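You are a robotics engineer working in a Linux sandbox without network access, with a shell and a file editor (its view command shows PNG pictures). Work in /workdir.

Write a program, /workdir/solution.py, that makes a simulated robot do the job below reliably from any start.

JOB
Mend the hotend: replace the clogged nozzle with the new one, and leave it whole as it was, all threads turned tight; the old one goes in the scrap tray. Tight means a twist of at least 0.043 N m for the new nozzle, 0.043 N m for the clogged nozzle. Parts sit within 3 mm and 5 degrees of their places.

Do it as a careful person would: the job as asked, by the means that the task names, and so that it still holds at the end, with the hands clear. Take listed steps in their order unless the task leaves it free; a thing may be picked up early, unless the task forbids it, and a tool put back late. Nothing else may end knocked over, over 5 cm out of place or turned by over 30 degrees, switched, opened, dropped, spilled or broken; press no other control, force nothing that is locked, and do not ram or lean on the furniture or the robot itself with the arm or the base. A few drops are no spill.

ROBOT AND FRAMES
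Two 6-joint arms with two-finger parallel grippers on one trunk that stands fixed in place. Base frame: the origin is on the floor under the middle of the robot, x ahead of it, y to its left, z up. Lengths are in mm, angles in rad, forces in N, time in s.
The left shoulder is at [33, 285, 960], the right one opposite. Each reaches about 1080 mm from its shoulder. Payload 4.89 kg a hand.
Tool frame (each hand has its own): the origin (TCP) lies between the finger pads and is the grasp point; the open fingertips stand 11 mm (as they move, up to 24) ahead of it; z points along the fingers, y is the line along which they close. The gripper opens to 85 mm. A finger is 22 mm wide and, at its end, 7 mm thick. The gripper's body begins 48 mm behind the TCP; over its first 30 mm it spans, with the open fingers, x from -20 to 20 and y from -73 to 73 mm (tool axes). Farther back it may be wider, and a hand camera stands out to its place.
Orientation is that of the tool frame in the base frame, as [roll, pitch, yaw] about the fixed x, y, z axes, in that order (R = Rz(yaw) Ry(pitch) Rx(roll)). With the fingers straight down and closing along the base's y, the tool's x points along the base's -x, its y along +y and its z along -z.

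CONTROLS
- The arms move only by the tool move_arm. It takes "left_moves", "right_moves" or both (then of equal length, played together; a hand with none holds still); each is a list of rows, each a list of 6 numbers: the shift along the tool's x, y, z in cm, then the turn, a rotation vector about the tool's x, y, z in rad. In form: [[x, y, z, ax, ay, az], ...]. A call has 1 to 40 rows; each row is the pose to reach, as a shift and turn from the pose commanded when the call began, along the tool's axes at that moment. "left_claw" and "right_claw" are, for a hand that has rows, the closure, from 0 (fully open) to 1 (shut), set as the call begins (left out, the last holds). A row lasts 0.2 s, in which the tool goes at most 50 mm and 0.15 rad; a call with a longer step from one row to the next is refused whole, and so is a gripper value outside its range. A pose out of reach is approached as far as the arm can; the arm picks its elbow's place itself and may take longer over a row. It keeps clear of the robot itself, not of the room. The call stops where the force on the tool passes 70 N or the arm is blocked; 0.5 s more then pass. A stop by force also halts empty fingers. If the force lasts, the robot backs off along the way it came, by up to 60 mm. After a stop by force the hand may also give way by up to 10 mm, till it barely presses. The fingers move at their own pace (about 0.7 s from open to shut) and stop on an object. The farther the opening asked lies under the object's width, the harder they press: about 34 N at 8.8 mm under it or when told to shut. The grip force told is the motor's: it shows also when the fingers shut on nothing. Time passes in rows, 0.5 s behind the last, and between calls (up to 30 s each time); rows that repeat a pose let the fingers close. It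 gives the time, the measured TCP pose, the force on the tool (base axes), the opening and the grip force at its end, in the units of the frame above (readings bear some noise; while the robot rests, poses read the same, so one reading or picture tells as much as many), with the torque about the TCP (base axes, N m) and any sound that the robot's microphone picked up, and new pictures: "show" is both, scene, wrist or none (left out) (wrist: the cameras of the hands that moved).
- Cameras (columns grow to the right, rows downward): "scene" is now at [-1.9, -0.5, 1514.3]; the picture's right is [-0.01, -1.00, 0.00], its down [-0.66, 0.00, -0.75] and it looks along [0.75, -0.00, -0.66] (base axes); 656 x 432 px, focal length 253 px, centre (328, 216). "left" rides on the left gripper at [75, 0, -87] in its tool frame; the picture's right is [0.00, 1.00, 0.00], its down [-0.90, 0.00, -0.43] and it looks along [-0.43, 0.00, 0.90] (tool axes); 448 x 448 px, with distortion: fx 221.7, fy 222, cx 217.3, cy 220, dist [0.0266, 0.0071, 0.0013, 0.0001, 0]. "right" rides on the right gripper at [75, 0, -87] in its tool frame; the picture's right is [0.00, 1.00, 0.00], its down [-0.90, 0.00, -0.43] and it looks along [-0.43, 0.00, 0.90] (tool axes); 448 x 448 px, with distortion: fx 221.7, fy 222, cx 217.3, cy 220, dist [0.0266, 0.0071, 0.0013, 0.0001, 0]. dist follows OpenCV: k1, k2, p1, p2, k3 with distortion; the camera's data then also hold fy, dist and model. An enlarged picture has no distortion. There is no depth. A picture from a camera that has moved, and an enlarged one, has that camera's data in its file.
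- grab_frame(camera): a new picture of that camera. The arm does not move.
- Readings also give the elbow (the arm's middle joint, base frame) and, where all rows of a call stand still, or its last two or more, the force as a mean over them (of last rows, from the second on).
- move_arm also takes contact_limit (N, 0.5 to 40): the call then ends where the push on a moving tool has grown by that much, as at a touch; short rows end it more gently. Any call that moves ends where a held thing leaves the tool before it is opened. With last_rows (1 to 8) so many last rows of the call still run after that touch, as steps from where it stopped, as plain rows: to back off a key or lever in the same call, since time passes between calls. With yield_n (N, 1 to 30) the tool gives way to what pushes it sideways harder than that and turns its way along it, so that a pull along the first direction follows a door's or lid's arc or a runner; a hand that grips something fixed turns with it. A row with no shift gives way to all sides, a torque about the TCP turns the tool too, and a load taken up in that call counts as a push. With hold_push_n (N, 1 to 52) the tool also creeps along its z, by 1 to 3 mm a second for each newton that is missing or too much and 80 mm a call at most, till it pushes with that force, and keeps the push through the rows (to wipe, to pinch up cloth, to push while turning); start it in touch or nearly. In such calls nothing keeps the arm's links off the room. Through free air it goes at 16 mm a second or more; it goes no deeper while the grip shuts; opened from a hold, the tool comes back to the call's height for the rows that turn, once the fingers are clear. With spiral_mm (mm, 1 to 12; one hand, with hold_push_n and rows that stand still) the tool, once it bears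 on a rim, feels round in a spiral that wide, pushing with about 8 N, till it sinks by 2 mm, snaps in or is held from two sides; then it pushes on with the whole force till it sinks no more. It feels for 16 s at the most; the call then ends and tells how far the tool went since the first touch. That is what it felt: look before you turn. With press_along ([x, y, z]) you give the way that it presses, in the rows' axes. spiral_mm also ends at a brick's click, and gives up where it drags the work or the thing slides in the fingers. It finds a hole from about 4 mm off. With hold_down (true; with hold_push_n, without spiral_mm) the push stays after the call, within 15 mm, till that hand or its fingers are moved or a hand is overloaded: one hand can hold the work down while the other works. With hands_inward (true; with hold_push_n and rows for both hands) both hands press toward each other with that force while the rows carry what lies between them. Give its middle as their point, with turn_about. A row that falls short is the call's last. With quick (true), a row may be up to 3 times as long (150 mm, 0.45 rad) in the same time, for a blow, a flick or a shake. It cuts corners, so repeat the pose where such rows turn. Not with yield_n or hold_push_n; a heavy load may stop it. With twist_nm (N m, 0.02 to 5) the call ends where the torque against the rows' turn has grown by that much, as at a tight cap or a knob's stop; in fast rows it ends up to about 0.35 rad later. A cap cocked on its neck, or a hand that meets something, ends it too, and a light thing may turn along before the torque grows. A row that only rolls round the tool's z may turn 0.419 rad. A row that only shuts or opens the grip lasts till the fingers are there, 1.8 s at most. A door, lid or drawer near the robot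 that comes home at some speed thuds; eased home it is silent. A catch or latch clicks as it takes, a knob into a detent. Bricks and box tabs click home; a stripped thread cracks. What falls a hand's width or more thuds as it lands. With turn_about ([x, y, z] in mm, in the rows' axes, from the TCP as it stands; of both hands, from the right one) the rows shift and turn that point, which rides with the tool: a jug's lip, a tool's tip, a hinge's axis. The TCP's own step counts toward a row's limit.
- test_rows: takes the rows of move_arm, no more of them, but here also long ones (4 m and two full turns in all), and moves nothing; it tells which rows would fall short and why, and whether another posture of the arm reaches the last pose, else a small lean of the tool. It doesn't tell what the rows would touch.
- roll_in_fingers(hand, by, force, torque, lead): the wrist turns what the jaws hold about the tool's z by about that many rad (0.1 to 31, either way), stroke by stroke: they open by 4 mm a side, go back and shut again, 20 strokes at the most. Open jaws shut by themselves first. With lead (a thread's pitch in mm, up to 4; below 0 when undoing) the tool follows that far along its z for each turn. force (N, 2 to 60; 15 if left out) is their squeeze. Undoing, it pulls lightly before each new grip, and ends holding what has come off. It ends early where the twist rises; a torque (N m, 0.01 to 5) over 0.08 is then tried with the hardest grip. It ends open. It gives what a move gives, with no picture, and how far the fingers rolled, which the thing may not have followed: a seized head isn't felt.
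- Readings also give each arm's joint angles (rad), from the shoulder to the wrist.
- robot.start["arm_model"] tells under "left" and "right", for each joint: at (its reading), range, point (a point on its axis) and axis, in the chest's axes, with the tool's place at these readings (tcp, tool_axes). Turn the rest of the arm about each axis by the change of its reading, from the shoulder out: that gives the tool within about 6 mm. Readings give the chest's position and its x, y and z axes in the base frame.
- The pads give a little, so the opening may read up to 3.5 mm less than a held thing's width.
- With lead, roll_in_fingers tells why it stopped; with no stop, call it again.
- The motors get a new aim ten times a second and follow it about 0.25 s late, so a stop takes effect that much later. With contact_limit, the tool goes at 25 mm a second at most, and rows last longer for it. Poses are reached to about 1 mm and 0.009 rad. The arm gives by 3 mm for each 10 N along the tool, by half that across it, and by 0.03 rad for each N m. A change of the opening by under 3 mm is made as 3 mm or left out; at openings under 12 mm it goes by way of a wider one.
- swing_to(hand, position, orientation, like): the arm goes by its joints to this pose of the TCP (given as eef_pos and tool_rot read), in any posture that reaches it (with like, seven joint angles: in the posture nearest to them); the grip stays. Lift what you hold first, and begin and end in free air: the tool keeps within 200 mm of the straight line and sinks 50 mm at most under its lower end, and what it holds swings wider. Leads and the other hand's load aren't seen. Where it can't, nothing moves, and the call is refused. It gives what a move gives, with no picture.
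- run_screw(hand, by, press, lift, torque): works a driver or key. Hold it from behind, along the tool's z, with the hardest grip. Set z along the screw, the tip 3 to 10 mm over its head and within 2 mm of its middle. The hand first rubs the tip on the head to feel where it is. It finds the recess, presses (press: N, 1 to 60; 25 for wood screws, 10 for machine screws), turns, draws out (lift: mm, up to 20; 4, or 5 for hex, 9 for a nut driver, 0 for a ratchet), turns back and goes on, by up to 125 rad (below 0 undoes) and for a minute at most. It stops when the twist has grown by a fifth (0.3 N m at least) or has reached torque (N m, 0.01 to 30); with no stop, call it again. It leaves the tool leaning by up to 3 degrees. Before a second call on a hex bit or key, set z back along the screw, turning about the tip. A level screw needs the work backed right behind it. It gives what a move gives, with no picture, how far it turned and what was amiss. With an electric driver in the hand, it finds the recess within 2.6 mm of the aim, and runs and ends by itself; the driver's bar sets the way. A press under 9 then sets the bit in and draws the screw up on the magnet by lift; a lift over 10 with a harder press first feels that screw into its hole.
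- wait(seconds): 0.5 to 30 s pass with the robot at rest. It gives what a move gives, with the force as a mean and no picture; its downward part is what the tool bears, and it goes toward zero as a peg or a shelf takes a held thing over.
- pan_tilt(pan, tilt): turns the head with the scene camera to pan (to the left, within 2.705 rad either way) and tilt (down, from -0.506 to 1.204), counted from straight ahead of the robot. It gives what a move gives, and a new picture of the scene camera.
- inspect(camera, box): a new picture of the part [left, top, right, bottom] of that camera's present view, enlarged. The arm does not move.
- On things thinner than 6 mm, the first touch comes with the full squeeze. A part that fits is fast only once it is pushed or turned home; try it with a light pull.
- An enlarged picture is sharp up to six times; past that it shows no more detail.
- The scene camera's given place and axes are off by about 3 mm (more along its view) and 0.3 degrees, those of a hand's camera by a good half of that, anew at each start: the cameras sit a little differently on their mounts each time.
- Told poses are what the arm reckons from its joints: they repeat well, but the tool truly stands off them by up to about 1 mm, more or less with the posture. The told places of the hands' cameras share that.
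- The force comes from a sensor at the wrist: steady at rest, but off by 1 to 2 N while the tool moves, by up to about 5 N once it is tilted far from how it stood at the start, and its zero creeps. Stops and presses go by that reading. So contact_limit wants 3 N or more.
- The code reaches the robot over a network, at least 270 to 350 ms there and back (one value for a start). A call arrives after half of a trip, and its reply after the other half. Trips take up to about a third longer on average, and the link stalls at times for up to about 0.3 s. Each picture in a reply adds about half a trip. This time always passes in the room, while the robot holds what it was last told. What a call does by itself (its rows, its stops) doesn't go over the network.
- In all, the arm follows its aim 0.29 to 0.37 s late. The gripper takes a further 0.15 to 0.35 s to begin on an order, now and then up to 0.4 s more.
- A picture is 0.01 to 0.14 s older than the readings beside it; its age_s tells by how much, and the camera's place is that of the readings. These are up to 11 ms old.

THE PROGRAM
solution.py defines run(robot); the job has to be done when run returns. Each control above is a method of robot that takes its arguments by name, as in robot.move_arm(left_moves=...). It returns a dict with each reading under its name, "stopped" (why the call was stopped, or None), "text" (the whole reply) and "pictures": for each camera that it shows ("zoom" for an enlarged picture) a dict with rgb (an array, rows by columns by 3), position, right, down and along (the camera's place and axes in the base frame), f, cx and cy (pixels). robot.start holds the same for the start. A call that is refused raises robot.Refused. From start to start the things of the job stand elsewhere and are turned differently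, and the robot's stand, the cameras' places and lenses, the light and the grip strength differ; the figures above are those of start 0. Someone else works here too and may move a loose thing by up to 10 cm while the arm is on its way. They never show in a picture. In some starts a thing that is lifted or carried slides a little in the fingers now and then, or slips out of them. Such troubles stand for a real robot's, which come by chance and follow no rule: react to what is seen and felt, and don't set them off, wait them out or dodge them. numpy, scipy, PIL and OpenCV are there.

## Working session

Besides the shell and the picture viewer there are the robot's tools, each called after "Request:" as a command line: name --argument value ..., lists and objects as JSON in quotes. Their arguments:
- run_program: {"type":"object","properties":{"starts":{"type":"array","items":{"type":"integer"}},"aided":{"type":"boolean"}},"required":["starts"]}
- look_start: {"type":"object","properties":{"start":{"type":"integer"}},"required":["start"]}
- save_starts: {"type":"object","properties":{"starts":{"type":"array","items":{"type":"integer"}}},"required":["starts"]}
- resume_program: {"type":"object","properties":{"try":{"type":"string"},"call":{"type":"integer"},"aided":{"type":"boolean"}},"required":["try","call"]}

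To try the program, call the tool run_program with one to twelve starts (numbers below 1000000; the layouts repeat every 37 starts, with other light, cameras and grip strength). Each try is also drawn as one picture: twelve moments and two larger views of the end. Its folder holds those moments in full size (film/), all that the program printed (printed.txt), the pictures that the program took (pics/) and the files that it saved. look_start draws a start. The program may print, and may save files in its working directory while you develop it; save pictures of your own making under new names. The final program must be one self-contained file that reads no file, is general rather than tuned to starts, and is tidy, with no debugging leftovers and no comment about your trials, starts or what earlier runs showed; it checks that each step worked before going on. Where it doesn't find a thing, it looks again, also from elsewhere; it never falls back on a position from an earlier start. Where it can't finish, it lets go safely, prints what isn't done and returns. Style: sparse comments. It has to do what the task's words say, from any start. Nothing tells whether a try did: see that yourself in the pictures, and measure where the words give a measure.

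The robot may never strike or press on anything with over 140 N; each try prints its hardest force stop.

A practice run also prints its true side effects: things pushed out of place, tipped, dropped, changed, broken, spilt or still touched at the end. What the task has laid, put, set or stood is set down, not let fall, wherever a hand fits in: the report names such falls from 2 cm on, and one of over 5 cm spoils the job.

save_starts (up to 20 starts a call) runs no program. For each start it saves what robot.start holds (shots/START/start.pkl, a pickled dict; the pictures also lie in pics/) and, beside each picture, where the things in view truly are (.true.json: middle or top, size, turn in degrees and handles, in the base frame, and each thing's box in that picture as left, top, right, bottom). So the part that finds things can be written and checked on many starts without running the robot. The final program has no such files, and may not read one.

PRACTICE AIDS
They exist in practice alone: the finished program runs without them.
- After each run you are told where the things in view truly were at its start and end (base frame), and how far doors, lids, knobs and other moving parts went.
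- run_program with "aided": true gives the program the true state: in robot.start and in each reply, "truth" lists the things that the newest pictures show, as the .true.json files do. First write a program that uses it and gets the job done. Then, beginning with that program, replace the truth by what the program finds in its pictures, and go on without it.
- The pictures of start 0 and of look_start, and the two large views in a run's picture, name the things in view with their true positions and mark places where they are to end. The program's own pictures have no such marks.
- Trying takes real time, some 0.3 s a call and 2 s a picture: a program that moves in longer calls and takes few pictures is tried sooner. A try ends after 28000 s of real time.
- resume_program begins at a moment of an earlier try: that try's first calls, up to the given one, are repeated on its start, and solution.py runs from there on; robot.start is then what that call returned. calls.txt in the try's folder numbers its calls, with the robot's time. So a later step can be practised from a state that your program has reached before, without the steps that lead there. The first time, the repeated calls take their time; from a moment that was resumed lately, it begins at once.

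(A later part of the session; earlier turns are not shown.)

View /tmp/m.png

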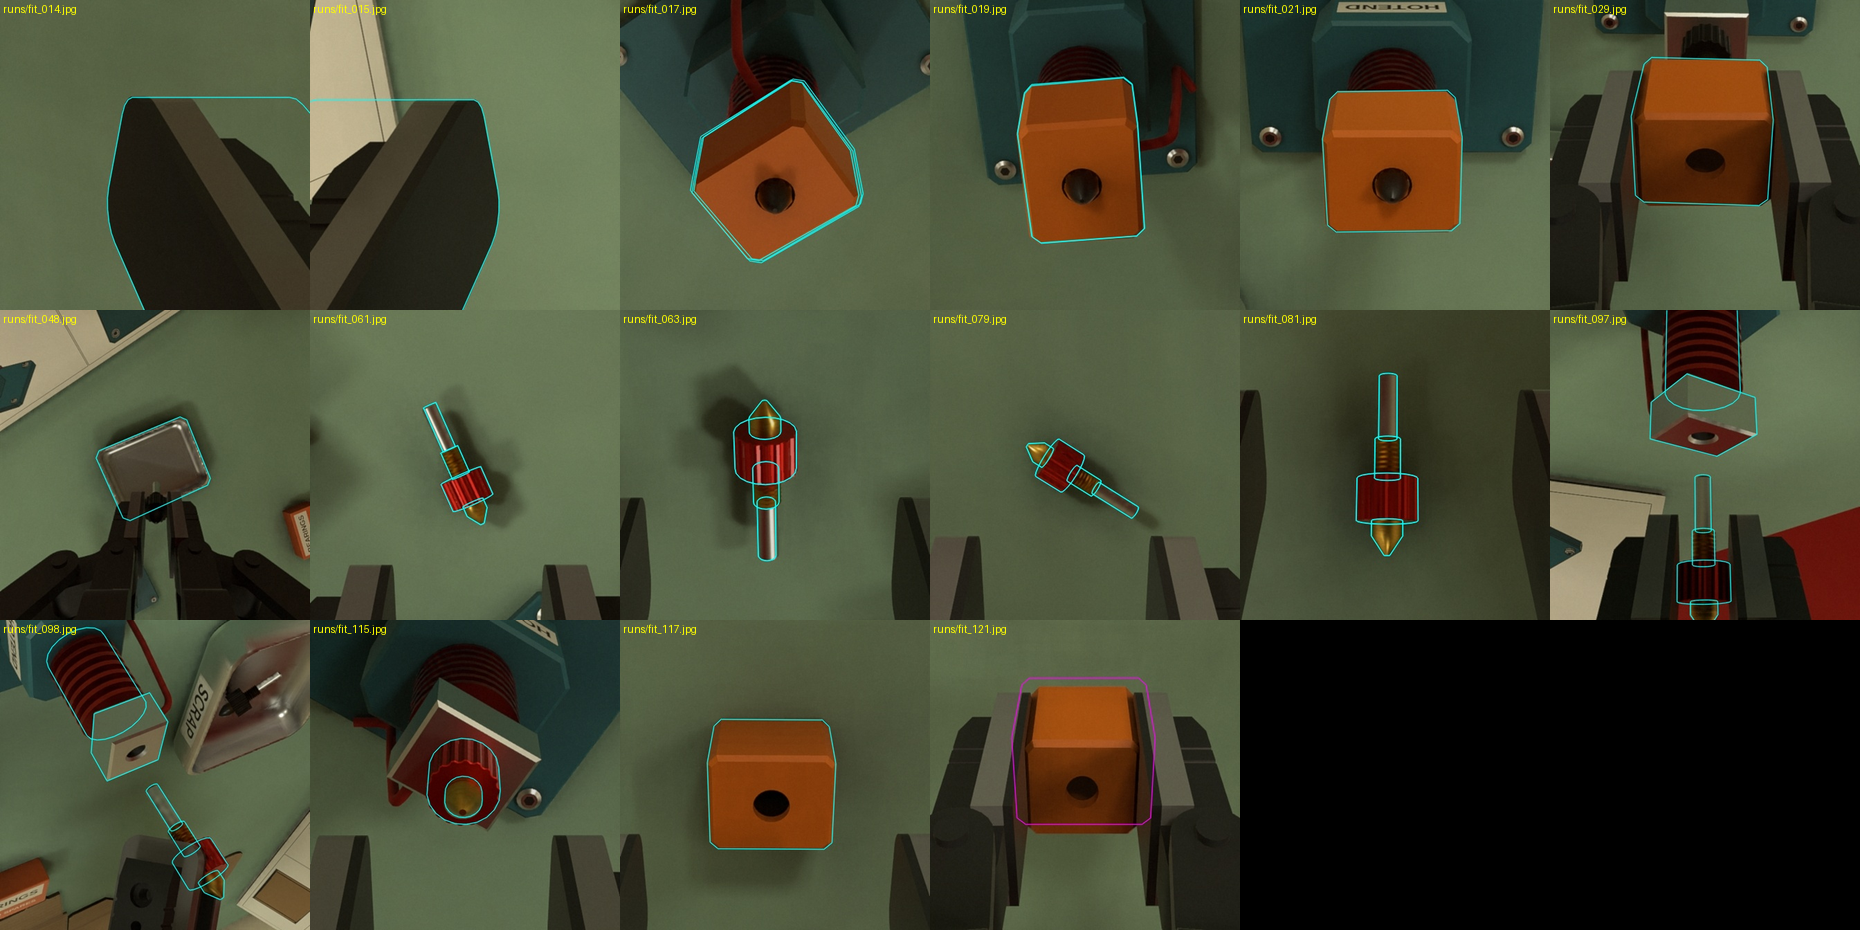

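```bash
cd /workdir && cat build.sh && wc -l src/*.py && cat src/a_base.py
```

```text
#!/bin/sh
cd /workdir; cat src/a_base.py src/b_see.py src/c_things.py src/d_plan.py src/e_job.py > solution.py
[ "$1" = final ] || cat src/dev.py >> solution.py
python3 -c "import ast;ast.parse(open('solution.py').read())" && wc -l solution.py
  311 src/a_base.py
  119 src/b_see.py
  142 src/c_things.py
  136 src/d_plan.py
   65 src/dev.py
  515 src/e_job.py
 1288 total
"""Replace the clogged nozzle of a hotend. Lengths in mm, angles in rad, base frame."""
import itertools
from collections import namedtuple

import cv2
import numpy as np
from scipy.ndimage import map_coordinates
from scipy.spatial.transform import Rotation

X, Y, UP = np.eye(3)
DEG = np.pi / 180
WIDEST = 85.3


class Trouble(Exception):
    """A step did not work out; it may be tried again after a new look."""


# ---------------------------------------------------------------- geometry

def unit(v):
    return np.asarray(v, float) / np.linalg.norm(v)


def heading(angle):
    return np.array([np.cos(angle), np.sin(angle), 0.0])


def bearing(v):
    return np.arctan2(v[1], v[0])


def turn(axis, angle):
    x, y, z = unit(axis)
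    k = np.array([[0, -z, y], [z, 0, -x], [-y, x, 0]])
    return np.eye(3) + np.sin(angle) * k + (1 - np.cos(angle)) * k @ k


def angle_between(a, b):
    return np.arccos(np.clip(((a * b).sum() - 1) / 2, -1, 1))


def pointing(way=0.0, tilt=0.0, roll=0.0):
    """Tool axes: fingers down, tipped by tilt toward the heading way, camera trailing if not rolled."""
    return turn(UP, way) @ turn(Y, -tilt) @ np.diag([-1.0, 1.0, -1.0]) @ turn(UP, roll)


def box(x, y, z):
    return np.array(list(itertools.product(x, y, z)), float)


def lattice(x, y):
    return box(x, y, [0]).reshape(len(x), len(y), 3)


def prism(half_x, half_y, z, corner=0.0):
    outline = [(sx * (half_x - a), sy * (half_y - b)) for sx in (-1, 1) for sy in (-1, 1)
               for a, b in ((corner, 0), (0, corner))]
    return np.array([(x, y, h) for x, y in outline for h in z], float)


def lathe(*rings, n=20):
    """Corner points of a solid of revolution about z, from (z, radius) pairs."""
    a = np.arange(n) * 2 * np.pi / n
    return np.vstack([np.column_stack([r * np.cos(a), r * np.sin(a), np.full(n, z)]) for z, r in rings])


class Pose:
    def __init__(self, p, R):
        self.p, self.R = np.array(p, float), np.array(R, float)

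    def __matmul__(self, other):
        if isinstance(other, Pose):
            return Pose(self.p + self.R @ other.p, self.R @ other.R)
        return np.asarray(other, float) @ self.R.T + self.p

    def __add__(self, shift):
        return Pose(self.p + shift, self.R)

    def __sub__(self, shift):
        return Pose(self.p - shift, self.R)

    def inverse(self):
        return Pose(-self.R.T @ self.p, self.R.T)

    def apart(self, other):
        return np.linalg.norm(self.p - other.p), angle_between(self.R, other.R)

    def steps(self, goal, length, angle):
        """Even steps from here to the goal, no longer than length and angle."""
        spin = Rotation.from_matrix(self.R.T @ goal.R).as_rotvec()
        n = int(max(np.divide(self.apart(goal), (length, angle)))) + 1
        return [Pose(self.p + (goal.p - self.p) * k / n, self.R @ Rotation.from_rotvec(spin * k / n).as_matrix())
                for k in range(1, n + 1)]


class Boxes:
    """Oriented boxes, made from pairs of a pose and the (low, high) limits along its axes."""

    def __init__(self, *groups):
        poses = [pose for pose, limits in groups for _ in limits]
        limits = np.array([one for _, limits in groups for one in limits], float).reshape(-1, 3, 2)
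        self.axes = np.array([pose.R for pose in poses]).reshape(-1, 3, 3)
        self.middle = np.array([pose @ one.mean(1) for pose, one in zip(poses, limits)]).reshape(-1, 3)
        self.half = (limits[..., 1] - limits[..., 0]) / 2

    def __add__(self, other):
        both = Boxes()
        for name in ('axes', 'middle', 'half'):
            setattr(both, name, np.concatenate([getattr(self, name), getattr(other, name)]))
        return both

    def __getitem__(self, chosen):
        some = Boxes()
        some.axes, some.middle, some.half = self.axes[chosen], self.middle[chosen], self.half[chosen]
        return some

    def tops(self):
        return self.middle[:, 2] + (abs(self.axes[:, 2]) * self.half).sum(1)

    def distances(self, point):
        local = np.einsum('ni,nij->nj', point - self.middle, self.axes)
        return np.linalg.norm(np.maximum(abs(local) - self.half, 0), axis=1)

    def gaps(self, pose, limits):
        """By how much each of these boxes at least clears each of the boxes given in the pose's frame."""
        limits = np.array(limits, float)
        own = np.swapaxes(pose.R.T @ self.axes, 1, 2)
        ways = np.concatenate([own * 0 + np.eye(3), own, np.cross(np.eye(3)[:, None], own[:, None]).reshape(-1, 9, 3)], 1)
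        ways /= np.linalg.norm(ways, axis=2, keepdims=True) + 1e-9
        apart = abs(ways @ (pose.inverse() @ self.middle)[..., None] - ways @ limits.mean(2).T)
        extent = abs(ways @ np.swapaxes(own, 1, 2)) @ self.half[..., None] + abs(ways) @ np.ptp(limits, axis=2).T / 2
        return (apart - extent).max(1)

    def hide(self, eye, points):
        """Which of the points are hidden from the eye."""
        hidden = np.zeros(len(points), bool)
        for axes, middle, half in zip(self.axes, self.middle, self.half):
            way = (points - eye) @ axes
            cuts = (np.array([[-half], [half]]) - (eye - middle) @ axes) / np.where(abs(way) < 1e-9, 1e-9, way)
            enter, leave = cuts.min(0).max(1), cuts.max(0).min(1)
            hidden |= (enter < leave) & (enter < 1) & (leave > 0)
        return hidden


# ---------------------------------------------------------------- the robot

def fingertip(opening):
    """How far the fingertips stand ahead of the TCP."""
    return np.interp(opening, [13, 27, 43, 60, 75, WIDEST], [24, 23.5, 22.1, 19.2, 15, 11])


def hand_limits(opening):
    """The hand as boxes in the tool frame; the first four are the fingers' ends."""
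    h, t = opening / 2, fingertip(opening)
    bulge = np.interp(opening, [0, WIDEST], [65, 76])
    one_side = [((-11, 11), (h, h + 7), (t - 38, t)),
                ((-9, 9), (h + 7, h + 13), (t - 45, t - 5)),
                ((-15, 15), (h, h + 28), (t - 60, t - 41)),
                ((-21, 21), (0, (h + 28 + bulge) / 2), (-50, t - 51)),
                ((-22, 22), (0, bulge), (-95, -47))]
    sides = [(x, y if s > 0 else (-y[1], -y[0]), z) for x, y, z in one_side for s in (1, -1)]
    return sides + [((-41, 41), (-45, 45), (-200, -76)), ((38, 105), (-18, 18), (-128, -77)),
                    ((-55, 55), (-55, 55), (-290, -200))]


class Linkage:
    """Closed-form kinematics of one arm, elbow up."""

    def __init__(self, start, side):
        model = start['arm_model'][side]
        point, tcp = np.array(model['point'], float), np.array(model['tcp'], float)
        across, z = unit(model['axis'][1]), np.array(model['tool_axes'], float)[2]
        self.sign = 1.0 if side == 'left' else -1.0
        self.base = point[0] + start['chest position']
        self.upper, self.fore = (np.linalg.norm(np.cross(point[b] - point[a], across)) for a, b in ((1, 3), (3, 4)))
        self.offset = (point[6] - point[0]) @ across
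        self.hand = (tcp - point[5]) @ z
        self.wrist = np.linalg.norm(tcp - z * self.hand - point[5])
        self.limits = np.delete(np.array(model['range'], float), 2, axis=0)

    def joints(self, pose, spare=0.12):
        """Joint angles for a tool pose, or None where a joint has less than spare left."""
        x, z = pose.R[:, 0], pose.R[:, 2]
        w = pose.p - self.hand * z - self.base
        if np.hypot(w[0], w[1]) < 250:
            return None
        head = bearing(w) - np.arcsin(self.offset / np.hypot(w[0], w[1]))
        out, across = heading(head), heading(head + np.pi / 2)
        if abs(z @ across) > 0.95:
            return None
        link = unit(np.cross(z, across))
        end = w - self.wrist * link
        r, h = end @ out, end[2]
        c = (r * r + h * h - self.upper ** 2 - self.fore ** 2) / (2 * self.upper * self.fore)
        if abs(c) > 1:
            return None
        elbow = np.arccos(c)
        lift = np.arctan2(r, h) - np.arctan2(self.fore * np.sin(elbow), self.upper + self.fore * c)
        q = np.array([-self.sign * head, lift, elbow, lift + elbow + np.arctan2(link[2], link @ out),
                      np.pi / 2 + self.sign * np.arcsin(z @ across),
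                      np.arctan2(self.sign * np.cross(link, x) @ z, -link @ x)])
        return q if np.all(q > self.limits[:, 0] + spare) and np.all(q < self.limits[:, 1] - spare) else None

    def pose(self, q):
        out, across = heading(-self.sign * q[0]), heading(-self.sign * q[0] + np.pi / 2)
        upper, fore, link = (out * np.sin(a) + UP * np.cos(a)
                             for a in (q[1], q[1] + q[2], q[1] + q[2] - q[3] + np.pi / 2))
        z = np.cross(across, link) * np.sin(q[4]) - self.sign * across * np.cos(q[4])
        x = turn(z, -self.sign * q[5]) @ -link
        p = self.base + self.upper * upper + self.fore * fore + self.offset * across + self.wrist * link + self.hand * z
        return Pose(p, np.column_stack([x, np.cross(z, x), z]))


class Lens:
    def __init__(self, place, f, centre, size):
        self.place, self.f, self.centre, self.size = place, f, np.array(centre, float), np.array(size)

    @staticmethod
    def data(picture):
        place = Pose(picture['position'], np.column_stack([picture[k] for k in ('right', 'down', 'along')]))
        return place, picture['f'], (picture['cx'], picture['cy']), picture['rgb'].shape[1::-1]

    def project(self, points):
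        c = (np.asarray(points, float) - self.place.p) @ self.place.R
        return c[..., :2] / np.maximum(c[..., 2:], 1.0) * self.f + self.centre

    def ground(self, pixels, z):
        """Where the rays of these pixels meet the level z."""
        d = (np.asarray(pixels, float) - self.centre) / self.f
        rays = d @ self.place.R[:, :2].T + self.place.R[:, 2]
        return self.place.p + rays * (z - self.place.p[2]) / np.minimum(rays[..., 2:], -1e-3)

    def scale(self, point):
        """Pixels to the mm at a point."""
        return self.f / max((point - self.place.p) @ self.place.R[:, 2], 1.0)

    def window(self, point, radius):
        """The box, shaped like the picture, that shows a ball round the point."""
        half = self.size / self.size.min() * np.clip(radius * self.scale(point), self.size.min() / 12, self.size.min() / 2)
        middle = np.clip(self.project(point), half, self.size - half)
        return [int(round(v)) for v in (*(middle - half), *(middle + half))]


class Hand:
    def __init__(self, robot, side):
        self.robot, self.side = robot, side
        self.linkage = Linkage(robot.start, side)
        self.read(robot.start)
        place, *self.optics = Lens.data(robot.start['pictures'][side])
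        self.mount = self.pose.inverse() @ place
        self.mount_error = np.zeros(3)
        self.load = None

    def read(self, reply):
        side = self.side
        self.pose = Pose(reply[side + '_eef_pos'], Rotation.from_euler('xyz', reply[side + '_tool_rot']).as_matrix())
        self.q = np.delete(reply[side + '_joint angles'], 2)
        self.opening = reply[side + '_opening']
        self.squeeze = reply[side + '_grasp_force']
        self.torque = np.array(reply[side + '_torque'])
        self.stopped, self.text = reply['stopped'] or '', reply['text']

    def follow(self, poses, opening=None, **options):
        """Pass through the poses, one a row. Tells why the arm stopped early, if it did."""
        if opening is not None:
            options[self.side + '_claw'] = float(np.clip(1 - opening / WIDEST, 0, 1))
        for i in range(0, len(poses), 40):
            steps = [self.pose.inverse() @ pose for pose in poses[i:i + 40]]
            options[self.side + '_moves'] = [[*map(float, s.p / 10), *map(float, Rotation.from_matrix(s.R).as_rotvec())]
                                             for s in steps]
            self.read(self.robot.move_arm(**options))
            if self.stopped:
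                break
        return self.stopped

    def line(self, goal, step=20.0, **options):
        return self.follow(self.pose.steps(goal, step, 0.1), **options)

    def settle(self, goal):
        for _ in range(3):
            distance, angle = self.pose.apart(goal)
            if distance < 0.4 and angle < 0.006:
                break
            self.follow(self.pose.steps(goal, 4, 0.03) + [goal], contact_limit=8)

    def touch(self, shift, limit=3.0, step=1.5):
        """Move slowly until something is felt. Tells whether it was."""
        return 'force' in self.line(self.pose + shift, step=step, contact_limit=limit)

    def grip(self, opening):
        self.follow([self.pose] * 3, opening=opening)
        return self.opening

    def roll(self, **options):
        self.read(self.robot.roll_in_fingers(hand=self.side, **options))
        return self.stopped

    def limits(self, opening=None):
        return hand_limits(opening or self.opening) + ([self.load.limits] if self.load else [])

    def boxes(self):
        """The gripper, without its camera and the wrist."""
        return Boxes((self.pose, hand_limits(self.opening)[:11]))

    def picture(self, point, radius):
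        window = Lens(self.pose @ self.mount, *self.optics).window(point, radius)
        view = View(self.robot.inspect(camera=self.side, box=window)['pictures']['zoom'])
        view.place = view.place + self.pose.R @ self.mount_error
        view.screens = self.boxes()
        return view
```

```bash
cd /workdir && cat src/b_see.py src/c_things.py
```

```text
# ---------------------------------------------------------------- pictures

def ramp(value, low, high):
    return np.clip((value - low) / (high - low), 0, 1)


def sample(image, pixels, outside=0.0):
    return map_coordinates(image, np.moveaxis(pixels, -1, 0)[::-1], order=1, cval=outside)


class View(Lens):
    """A picture, sorted into colours."""

    def __init__(self, picture):
        super().__init__(*Lens.data(picture))
        self.screens = Boxes()
        rgb = cv2.GaussianBlur(picture['rgb'].astype(np.float32), (0, 0), 0.8)
        self.planes = np.moveaxis(rgb + 10, -1, 0).copy()
        u, v = np.log(self.planes[::2] / self.planes[1])
        greenish = (abs(u + v + 0.37) < 0.12) & (abs(v - u + 0.22) < 0.25) & (rgb[..., 1] > 60)
        cast = np.median(np.append((v - u + 0.17)[greenish], np.zeros(3000))) / 2
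        u, v = u + cast, v - cast
        red, teal = ramp(u + v, 0.3, 0.7), ramp(v - u, 0.0, 0.14) * ramp(-u, 0.1, 0.2)
        brass = ramp(-v, 0.42, 0.65) * (1 - red)
        dark = ramp(-rgb.max(-1), -60, -40) * ramp(-abs(u + v), -0.3, -0.2) * (1 - teal)
        table = ramp(-u - v, 0.17, 0.27) * ramp(v - u, -0.5, -0.38) * (1 - teal) * ramp(rgb[..., 1], 25, 35)
        self.masks = dict(red=red, teal=teal, brass=brass, dark=dark, table=table, orange=brass * ramp(u, 0.3, 0.5),
                          steel=(1 - table) * (1 - teal) * (1 - brass) * ramp(-u - v, -0.9, -0.7))

    def shows(self, points):
        pixels = self.project(points)
        inside = np.all((pixels > 2) & (pixels < self.size - 3), axis=-1)
        return inside & ((points - self.place.p) @ self.place.R[:, 2] > 20) & ~self.screens.hide(self.place.p, points)

    def colour(self, name, points):
        """How much the points have that colour; NaN for those out of sight."""
        flat = points.reshape(-1, 3)
        return np.where(self.shows(flat), sample(self.masks[name], self.project(flat)), np.nan).reshape(points.shape[:-1])

    def blobs(self, name):
        """Middle and area of each patch of a colour."""
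        _, _, stats, middles = cv2.connectedComponentsWithStats((self.masks[name] > 0.5).astype(np.uint8))
        return list(zip(middles[1:], stats[1:, cv2.CC_STAT_AREA]))

    def bare(self, points):
        """Which of the points lie in front of the open table top."""
        _, labels, stats, _ = cv2.connectedComponentsWithStats(cv2.erode((self.masks['table'] > 0.5).astype(np.uint8), None))
        large = (stats[:, cv2.CC_STAT_AREA] > labels.size / 200) & (np.arange(len(stats)) > 0)
        return sample(cv2.dilate(large[labels].astype(np.float32), None), self.project(points)) > 0.5

    def outline(self, corners, count):
        """Points round the silhouette of a convex solid, and the outward normals there in the picture."""
        pixels = self.project(corners)
        ring = cv2.convexHull(pixels.astype(np.float32), returnPoints=False)[:, 0]
        after = np.roll(ring, -1)
        side = pixels[after] - pixels[ring]
        length = np.hypot(*side.T) + 1e-9
        normals = side[:, ::-1] * [1, -1] / length[:, None]
        ends = np.cumsum(length)
        along = (np.arange(count) + 0.5) / count * ends[-1]
        i = np.searchsorted(ends, along)
        rest = ((ends[i] - along) / length[i])[:, None]
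        return corners[ring[i]] * rest + corners[after[i]] * (1 - rest), normals[i], (pixels[ring], normals)

    def edges(self, model, pose, span):
        """For points of the model's outline: the point, the nearest edge within span, its normal and strength."""
        scale = self.scale(pose.p)
        offsets = np.linspace(-1, 1, 21) * max(span * scale, 3.0)
        outlines = [self.outline(pose @ corners, 60) for corners, _ in model]
        found = []
        for k, ((points, normals, _), (_, name)) in enumerate(zip(outlines, model)):
            pixels, keep = self.project(points), self.shows(points)
            for _, _, (ring, outward) in outlines[:k] + outlines[k + 1:]:
                keep &= ((pixels[:, None] - ring) * outward).sum(-1).max(1) > 0.3 * scale
            probes = pixels[:, None] + normals[:, None] * offsets[:, None]
            gap = normals[:, None] * max(offsets[1] - offsets[0], 1.2)
            if name:
                drop = sample(self.masks[name], probes - gap) - sample(self.masks[name], probes + gap)
            else:
                inner, outer = (np.array([sample(plane, probes + g) for plane in self.planes]) for g in (-gap, gap))
                drop = np.linalg.norm(inner - outer, axis=0)
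                drop = drop / (drop + 0.15 * inner.mean((0, 2))[:, None] + 1)
            best = np.argmax(drop * (1 - 0.4 * (offsets / offsets[-1]) ** 2), axis=1)
            near = np.maximum(drop, 1e-3) ** 3 * (abs(np.arange(21) - best[:, None]) <= 3)
            shift = near @ offsets / near.sum(1)
            strength = ramp(drop[np.arange(len(best)), best], 0.1, 0.35)
            found.append(np.column_stack([pose.inverse() @ points, pixels + normals * shift[:, None], normals, strength])[keep])
        return np.split(np.vstack(found), [3, 5, 7], axis=1)


def fit(views, model, place, start, spread, span=4.0):
    """Move a model, a list of convex solids with their colours, until its outline lies on edges.

    place turns the parameters into a pose; spread is how far each may be from start.
    Gives the parameters and the share of the outline in sight that has found its edge.
    """
    start, spread = np.array(start, float), np.array(spread, float)
    x = start.copy()
    for span in np.geomspace(span, 0.7, 6):
        matches = [view.edges(model, place(x), span) for view in views]
        strength = np.concatenate([m[3][:, 0] for m in matches])
        if len(strength) < 12:
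            return start, 0.0
        grain = np.concatenate([np.full(len(m[0]), 0.2 + 0.7 / view.scale(place(x).p)) for view, m in zip(views, matches)])

        def misfit(x):
            pose = place(x)
            return np.concatenate([((view.project(pose @ local) - edge) * normal).sum(1) / view.scale(pose.p)
                                   for view, (local, edge, normal, _) in zip(views, matches)])

        for _ in range(3):
            error = misfit(x)
            slopes = np.column_stack([(misfit(x + d) - error) * 1e3 for d in np.diag(spread) * 1e-3])
            weight = strength / (1 + (error / np.maximum(grain, span / 3)) ** 2) / grain ** 2 / 4
            x -= spread * np.linalg.solve(slopes.T * weight @ slopes + np.eye(len(x)),
                                          slopes.T * weight @ error + (x - start) / spread)
    return x, float(np.mean(strength * (abs(misfit(x)) < 1.5 * grain)))


# ---------------------------------------------------------------- the things

TABLE_HEIGHT = 740.0
PLATE_TOP, BLOCK_TOP, SOCK_TOP = 5.0, 70.0, 81.5
SOCK_HEIGHT, SOCK_WIDTH = 20.5, 27.0
COLLAR_RADIUS, COLLAR_HALF, TUBE_END, TIP_END = 6.5, 4.3, 26.5, -11.1
TRAY_FLOOR, TRAY_RIM = 4.0, 22.0

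# The sock's frame: the middle of its closed top, y along its longer side.
SOCK = [(np.vstack([prism(11.5, 13.5, (-SOCK_HEIGHT, -1), 1.7), prism(10.5, 12.5, (0,), 1)]), 'orange')]
SOCK_LIMITS = [((-11.5, 11.5), (-13.5, 13.5), (-SOCK_HEIGHT, 0))]

# The hotend's frame: on the table under the nozzle, x toward the wire.
STAND = [(prism(33, 41, (0, PLATE_TOP), 3), 'teal')]
DRESSED = STAND + [(SOCK[0][0] + UP * SOCK_TOP, 'orange')]
COLUMN = [(lathe((29, 10.3), (57, 10.3)), 'red'), (prism(9, 11, (59, BLOCK_TOP)), None)]
HOTEND_LIMITS = [((-33, 33), (-41, 41), (0, PLATE_TOP)), ((-16, 16), (-15, 15), (0, 27)), ((-11, 11), (-20, 20), (0, 27)),
                 ((-14, 14), (-18, 18), (0, 27)), ((-11, 11), (-11, 11), (27, BLOCK_TOP))]
SEATED_LIMITS = [((-6.5, 6.5), (-6.5, 6.5), (BLOCK_TOP, 90))]

# A nozzle's frame: the middle of the knurled collar, z toward the tube.
COLLAR, TIP = lathe((-COLLAR_HALF, 6.35), (COLLAR_HALF, 6.35)), lathe((-COLLAR_HALF, 3.2), (-7.3, 3.2), (TIP_END, 0.6))
THREAD, TUBE = lathe((COLLAR_HALF, 2.7), (12.6, 2.7)), lathe((12.6, 1.95), (TUBE_END, 1.95))
NOZZLES = dict(new=[(COLLAR, 'red'), (TIP, 'brass'), (THREAD, 'brass'), (TUBE, None)],
               clogged=[(COLLAR, 'dark'), (TIP, 'dark'), (THREAD, None), (TUBE, None)])

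# The tray's frame: on the table under its middle, x along its longer side.
TRAY = [(prism(55, 42.5, (TRAY_RIM - 3, TRAY_RIM), 6), 'steel')]
TRAY_LIMITS = [((-55, 55), (-43, 43), (0, TRAY_FLOOR))] + [
    (x, y, (0, TRAY_RIM)) for x, y in (((-57, -49), (-44, 44)), ((49, 57), (-44, 44)), ((-57, 57), (-44, -37)), ((-57, 57), (37, 44)))]


def pads(opening):
    """The inner parts of the finger pads, with their rounded ends."""
    tip, arc = fingertip(opening), np.linspace(0, np.pi / 2, 6)
    side = [(s * (6 + 5 * np.cos(a)), tip - 5 + 5 * np.sin(a)) for s in (-1, 1) for a in arc] + [(-11, tip - 36), (11, tip - 36)]
    return [(np.array([(x, s * (opening / 2 + y), z) for x, z in side for y in (0.3, 20)]), None) for s in (1, -1)]


def upright(x):
    return Pose(x[:3], turn(UP, x[3]))


def lying(x):
    """A nozzle's pose from its place, the heading of its tube and its pitch; y is level."""
    return Pose(x[:3], turn(UP, x[3]) @ turn(Y, np.pi / 2 - x[4]))


def nudged(pose):
    """Poses round a given one, by a shift and a turn about the base's axes."""
    return lambda x: Pose(pose.p + x[:3], Rotation.from_rotvec(x[3:]).as_matrix() @ pose.R)


def refine(views, model, pose, shift, spin, span=4.0):
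    """Fit a model near a pose; shift and spin tell how far off it may be, along and about the base's axes."""
    spread = np.maximum([*np.broadcast_to(shift, 3), *np.broadcast_to(spin, 3)], 1e-4)
    x, share = fit(views, model, nudged(pose), np.zeros(6), spread, span)
    return nudged(pose)(x), share


def mean_colour(view, name, points, unseen):
    return np.nan_to_num(view.colour(name, points), nan=unseen).mean(-1)


def spun(points, angles):
    return np.array([points @ turn(UP, angle).T for angle in angles])


def find_hotend(view):
    """An orange sock over a teal stand."""
    stand = np.array([(x, y, PLATE_TOP) for x in (-26, -10) for y in (-30, 30)] + [(-26, 0, PLATE_TOP)])
    around = np.array([heading(a) * 75 for a in np.arange(12) * np.pi / 6])
    best = None, 0.8
    for middle, area in view.blobs('orange'):
        foot = view.ground(middle, TABLE_HEIGHT + SOCK_TOP - SOCK_HEIGHT / 2) * [1, 1, 0] + UP * TABLE_HEIGHT
        if 300 < area / view.scale(foot) ** 2 < 1600:
            score = mean_colour(view, 'teal', foot + stand, 0) + min(mean_colour(view, 'table', foot + around, 0), 0.4)
            best = max(best, (Pose(foot, np.eye(3)), score), key=lambda pair: pair[1])
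    return best[0]


def find_tray(views, middle, reach):
    """The place of the tray within reach of middle, a point on the table, or None."""
    cell = 3.0
    ticks = np.arange(-reach - 75, reach + 76, cell)
    grid = middle + UP * (TRAY_RIM - 4) + lattice(ticks, ticks)
    seen = np.array([view.colour('steel', grid) for view in views])
    steel = (np.nansum(seen - 0.5, 0) / np.maximum(np.isfinite(seen).sum(0), 1)).astype(np.float32)
    patch = lattice(*[np.arange(-75, 76, cell)] * 2)
    best = None, 0.6
    for angle in np.arange(0, np.pi, 5 * DEG):
        outside = (abs(patch @ turn(UP, angle)) - [55, 42.5, np.inf]).max(-1)
        inner, ring = outside < -2, (outside > 3) & (outside < 14)
        score = cv2.matchTemplate(steel, (inner / inner.sum() - ring / ring.sum()).astype(np.float32), cv2.TM_CCORR)
        i, j = np.unravel_index(score.argmax(), score.shape)
        if score[i, j] > best[1]:
            best = upright([*(middle + [i * cell - reach, j * cell - reach, 0]), angle]), score[i, j]
    return best[0] and refine(views, TRAY, best[0], (3, 3, 0), (0, 0, 0.06), 5)[0]


def nozzle_candidates(view, kind, table):
    """Patches that look like a lying nozzle, as pairs of a score and a pose."""
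    colour = NOZZLES[kind][0][1]
    angles = np.arange(0, 2 * np.pi, 10 * DEG)
    collar, beside, thread, tip, tube = (spun(points, angles) for points in (
        box((-3, 0, 3), (-4.5, 0, 4.5), [0]), np.vstack([box((-3, 3), (-11, 11), [0]), box((-9, 9), (-7, 7), [0])]),
        box((7, 9, 11), (-1, 1), [0]), box((-6.5, -8), [0], [0]), box((15, 19, 23), [0], [0])))
    found = []
    for middle, area in view.blobs(colour):
        point = view.ground(middle, table + COLLAR_RADIUS)
        if not 35 < area / view.scale(point) ** 2 < 330:
            continue
        points = point + box((-2, 0, 2), (-2, 0, 2), [0])[:, None, None]
        score = (mean_colour(view, colour, points + collar, 0.3) - mean_colour(view, colour, points + beside, 0.3)
                 + 0.5 * mean_colour(view, 'brass', points + thread, 0.3) + 0.3 * mean_colour(view, 'steel', points + tube, 0.3)
                 + 0.3 * mean_colour(view, NOZZLES[kind][1][1], points + tip, 0.3))
        i, j = np.unravel_index(score.argmax(), score.shape)
        found.append((score[i, j], lying([*points[i, 0, 0], angles[j], 0])))
    return found


def fit_nozzle(views, kind, guess, floor):
    """The pose of a nozzle that lies near the guess, either way round, and how well it fits."""
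    way = bearing(guess.R[:, 2])
    fits = [fit(views, NOZZLES[kind], lying, [*guess.p[:2], floor + COLLAR_RADIUS, way + flip, 0], [5, 5, 0.7, 0.3, 0.06])
            for flip in (0, np.pi)]
    x, share = max(fits, key=lambda pair: pair[1])
    return lying(x), share


def sock_candidates(view, table):
    """Orange patches of the sock's size, as pairs of how well it fits and its pose."""
    found = []
    for middle, area in view.blobs('orange'):
        point = view.ground(middle, table + SOCK_HEIGHT / 2)
        if 350 < area / view.scale(point) ** 2 < 1300:
            for yaw in np.arange(4) * np.pi / 4:
                x, share = fit([view], SOCK, upright, [*point[:2], table + SOCK_HEIGHT, yaw], [5, 5, 0.7, 0.5], 5)
                found.append((share, upright(x)))
    return found
```

```bash
cd /workdir && cat src/d_plan.py src/dev.py lg.sh
```

```text
# ---------------------------------------------------------------- planning

Load = namedtuple('Load', 'limits rests release')
Load.__doc__ = """A held thing: its box in the tool frame, tool poses that set it down on the origin, the opening that frees it."""

Pinch = namedtuple('Pinch', 'along tilt roll opening')
Pinch.__doc__ = """A way to take a lying nozzle: how far from the collar, the lean toward its tube, the roll, the opening."""

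# Leaning by 45 degrees, a quarter turn of the hand stands the nozzle on its tube.
FOR_INSERTION = [Pinch(0, 45 * DEG, np.pi, opening) for opening in (27, 21)]
FOR_CARRYING = [Pinch(along, tilt * DEG, roll, opening)
                for along, opening in ((0, 27), (0, 20), (20, 18), (25, 13), (28, 12))
                for tilt in (0, 15, -15, 30, -30, 45, -45, 55, -55) for roll in (0, np.pi)]


def pinch_pose(pinch, nozzle, floor):
    """The tool pose for a pinch, the pads 1 mm over the floor; None if a pinch of the tube would catch the collar."""
    way = bearing(nozzle.R[:, 2])
    R, tip = pointing(way, pinch.tilt, pinch.roll), fingertip(0)
    tool = Pose([*nozzle.p[:2], floor + 1 + 11 * abs(R[2, 0]) + tip * abs(R[2, 2])], R)

    def between_pads(tool, points):
        local = tool.inverse() @ points
        return (abs(local[:, 0]) < 11) & (local[:, 2] < tip)

    run = np.arange(-45, 45, 0.25)
    axis = [*nozzle.p[:2], floor + COLLAR_RADIUS] + run[:, None] * heading(way)
    tool = tool + heading(way) * (pinch.along - run[between_pads(tool, axis)].mean())
    if pinch.along and between_pads(tool, nozzle @ box(np.arange(-7, 8), [0], [COLLAR_HALF + 2])).any():
        return None
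    return tool


def clearance(obstacles, pose, limits, floor=-np.inf):
    """The least gap of a hand to the obstacles; its fingers and load may reach down to the floor."""
    near = obstacles[obstacles.distances(pose @ [0, 0, -110]) < 250]
    gaps = near.gaps(pose, limits)
    gaps[np.ix_(near.tops() < floor + 0.5, [0, 1, 2, 3, *range(13, len(limits))])] = np.inf
    return gaps.min(initial=60)


def workable(hand, obstacles, pose, opening, floor, margin, rise=40):
    """Whether the hand can come straight down to the pose."""
    return (all(hand.linkage.joints(pose + UP * z) is not None for z in (0, rise))
            and all(clearance(obstacles, pose + UP * z, hand.limits(opening), floor) > margin for z in (0, rise / 2, rise)))


def route(hand, obstacles, goal, opening):
    """Rows that take the hand to the goal, rising and drawing back as far as the obstacles call for; or None."""
    linkage, start, end = hand.linkage, hand.pose, hand.linkage.joints(goal, 0.05)
    if end is None:
        return None
    limits = hand.limits(max(opening, hand.opening))
    at_start, at_goal = (min(clearance(obstacles, pose, limits), 25) for pose in (start, goal))
    direct = [start] + [linkage.pose(hand.q + (end - hand.q) * s) for s in np.linspace(0, 1, 17)[1:-1]] + [goal]
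    for height, back in sorted(itertools.product((0, 110, 150, 200, 270), (0, 70, 150)), key=sum):
        keys = [pose + UP * max(TABLE_HEIGHT + height - pose.p[2], 0) - heading(bearing(pose.p - linkage.base)) * back
                for pose in direct]
        fine = [pose for a, b in zip([start] + keys, keys + [goal]) for pose in a.steps(b, 6, 0.02)]
        rows, q = [start], hand.q
        for pose in fine:
            gone, left = np.dot(pose.apart(start), (1, 100)), np.dot(pose.apart(goal), (1, 100))
            if max(np.divide(pose.apart(rows[-1]), (np.clip(min(gone, left) / 2, 8, 36), 0.1))) < 1:
                continue
            q, before = linkage.joints(pose, 0.0), q
            wanted = min(20, 0.8 * at_start - 1 + gone / 8, 0.8 * at_goal - 1 + left / 8)
            if q is None or abs(q - before).max() > 0.6 or clearance(obstacles, pose, limits) < wanted:
                break
            rows.append(pose)
        else:
            return rows[1:] + [goal, goal]
    return None


class Bench:
    """What is known of the table top."""

    def __init__(self, hotend):
        self.hotend, self.sock, self.tray = hotend, hotend + UP * SOCK_TOP, None
        self.seated = True
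        self.clutter = Boxes()
        self.cells, self.room = np.empty((0, 3)), np.empty(0)

    @property
    def level(self):
        return self.hotend.p[2]

    def things(self, without=''):
        groups = dict(hotend=(self.hotend, HOTEND_LIMITS), sock=(self.sock, SOCK_LIMITS), tray=(self.tray, TRAY_LIMITS),
                      nozzle=(self.seated and self.hotend, SEATED_LIMITS))
        return Boxes(*[group for name, group in groups.items() if group[0] and name not in without])

    def obstacles(self, without='', clear_of=()):
        """Everything on the table, and the table; low clutter at the points clear_of is the thing to be taken."""
        clutter = self.clutter
        for point in clear_of:
            clutter = clutter[(clutter.distances(point) > 14) | (clutter.tops() > self.level + 35)]
        table = Boxes((Pose(self.hotend.p, np.eye(3)), [((-300, 600), (-900, 500), (-60, 0))]))
        return self.things(without) + clutter + table

    def floor(self, point):
        """The height of what a thing at that point lies on."""
        things = self.things('sock nozzle')
        low = things[things.tops() < self.level + 8]
        return low.tops()[low.distances([*point[:2], self.level + 1]) < 3].max(initial=self.level)

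    def carve(self, views):
        """Map the room on the table, and box in whatever else hides the table top from all the views."""
        cell, heights = 7.0, np.array([4, 9, 15, 22, 30, 38, 47, 58, 72, 90, 120, 170, 300])
        grid = self.hotend.p + lattice(np.arange(-330, 400, cell), np.arange(-305, 330, cell))
        _, labels = cv2.connectedComponents(np.any([view.bare(grid) for view in views], axis=0).astype(np.uint8))
        bare = labels == np.bincount(labels.ravel(), minlength=2)[1:].argmax() + 1
        shown = np.any([np.isfinite(view.colour('table', grid)) for view in views], axis=0)
        things = self.things()
        known = np.array([things.distances(point + UP).min() < 10 for point in grid[~bare]])
        taken = shown & ~bare & cv2.erode(np.maximum.accumulate(bare, 0).astype(np.uint8), None, iterations=2).astype(bool)
        taken[~bare] &= ~known
        edge = taken & (cv2.distanceTransform(taken.astype(np.uint8), cv2.DIST_L1, 3) < 4)
        above = grid[edge][:, None] + heights[:, None] * UP
        clear = np.any([view.bare(above) for view in views], axis=0) | (heights == heights[-1])
        self.clutter = Boxes(*[(Pose(point, np.eye(3)), [((-5, 5), (-5, 5), (0, height))])
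                               for point, height in zip(grid[edge], heights[clear.argmax(1)])])
        room = cv2.distanceTransform(np.pad(bare, 1).astype(np.uint8), cv2.DIST_L2, 5)[1:-1, 1:-1] * cell
        self.cells, self.room = grid[::3, ::3].reshape(-1, 3), room[::3, ::3].ravel()

    def spots(self, near, shun=()):
        """Free places on the table, the better first: roomy, near a point and far from the points to shun."""
        things = self.things()
        cells, room = self.cells[self.room > 30], self.room[self.room > 30]
        room = np.minimum(room, [things.distances(cell + UP).min() for cell in cells])
        cost = np.linalg.norm(cells - near, axis=1) - 4 * np.minimum(room, 70)
        for point in shun:
            cost += 3 * np.maximum(130 - np.linalg.norm(cells - point, axis=1), 0)
        return [cells[i] for i in np.argsort(cost) if room[i] > 30][:12]




# ---- dev harness
import os, pickle, sys, time, traceback
np.set_printoptions(precision=1, suppress=True, linewidth=200)
_LOG = open('log.txt', 'w')
def log(*a):
    print(*a, file=_LOG); _LOG.flush()
def _chain(depth=2, n=3):
    who = sys._getframe(depth); chain = []
    while who and len(chain) < n:
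        c = who.f_code.co_name
        if c not in ('follow', 'line', 'move', 'run', '_run', 'refine', '<listcomp>', '<genexpr>', 'picture', 'fit_nozzle'): chain.append(c)
        if c == 'run': break
        who = who.f_back
    return '<'.join(chain)
class _Spy:
    def __init__(s, robot):
        s._r = robot; s.start = robot.start; s.Refused = robot.Refused; s.n = 0; s.truth = robot.start.get('truth', []); s.cpu = time.process_time()
    def __getattr__(s, name):
        fn = getattr(s._r, name)
        def call(**k):
            s.n += 1
            cpu = time.process_time() - s.cpu
            r = fn(**k)
            s.cpu = time.process_time()
            if r.get('truth'): s.truth = r['truth']
            side = k.get('hand') or ('left' if 'left_moves' in k else 'right' if 'right_moves' in k else None)
            slow = f'cpu {cpu:.0f}' if cpu > 3 else ''
            if side:
                t = [l[:170] for l in r['text'].split('\n') if not l.startswith(('t:', 'left_', 'right_', 'chest', 'head pan')) and 'joints allow' not in l]
                t = ['TOUCH' if 'changed by as much as was asked' in l else l for l in t]
                log(f"#{s.n} {r['t']:.0f} {side[0].upper()} {_chain()}", np.array(r[side + '_eef_pos']), 'F', np.array(r[side + '_contact_force']), 'tz', r[side + '_torque'][2], 'o', r[side + '_opening'], r[side + '_grasp_force'], t or '', slow)
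            else:
                tr = [(t['name'][:6], t['centre']) for t in r.get('truth') or [] if t['name'] in ('new nozzle', 'silicone sock', 'clogged nozzle', 'scrap tray')]
                log(f"#{s.n} {name} {k.get('camera', '')} {_chain()}", tr or '', slow)
            return r
        return call
_view_init = View.__init__
def _vi(self, picture):
    _view_init(self, picture); self.rgb = picture['rgb']; self.n = _SPY[0].n
View.__init__ = _vi
_fit = fit; _SPY = []; _FITS = []
def fit(views, model, place, start, spread, span=4.0):
    x, share = _fit(views, model, place, start, spread, span)
    pose = place(x); who = _chain(2, 2)
    if share > 0.6 or 'candidates' not in who and 'nozzle_near' not in who:
        log('   fit', who, [v.n for v in views], pose.p, 'moved', pose.p - place(np.array(start, float)).p, 'turn', round(pose.apart(place(np.array(start, float)))[1] / DEG, 1), 'share', round(share, 2))
        for v in views:
            if not hasattr(v, 'drawn'): v.drawn = v.rgb.copy()
            for c, _ in model:
                h = cv2.convexHull(v.project(pose @ c).astype(np.float32))
                cv2.polylines(v.drawn, [(h * 16).astype(np.int32)], True, (0, 255, 255) if share > 0.6 else (255, 0, 255), 1, cv2.LINE_AA, 4)
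            cv2.imwrite(f'fit_{v.n:03d}.jpg', v.drawn[..., ::-1])
    return x, share
_trouble = Trouble.__init__
def _ti(self, *a):
    _trouble(self, *a); log('!! TROUBLE', a, _chain(2, 4))
Trouble.__init__ = _ti
_run = run
def run(robot):
    _SPY.append(_Spy(robot))
    try: _run(_SPY[0])
    except Exception:
        log(traceback.format_exc()); print(traceback.format_exc()[-300:])
#!/bin/sh
# lg.sh RUNDIR [grep]: compact log
sed -e "s/\[('.*//" -e 's/  */ /g' -e 's/\[ /[/g' runs/$1/log.txt | grep -v '^#[0-9]* inspect' | cut -c1-${W:-230}
```

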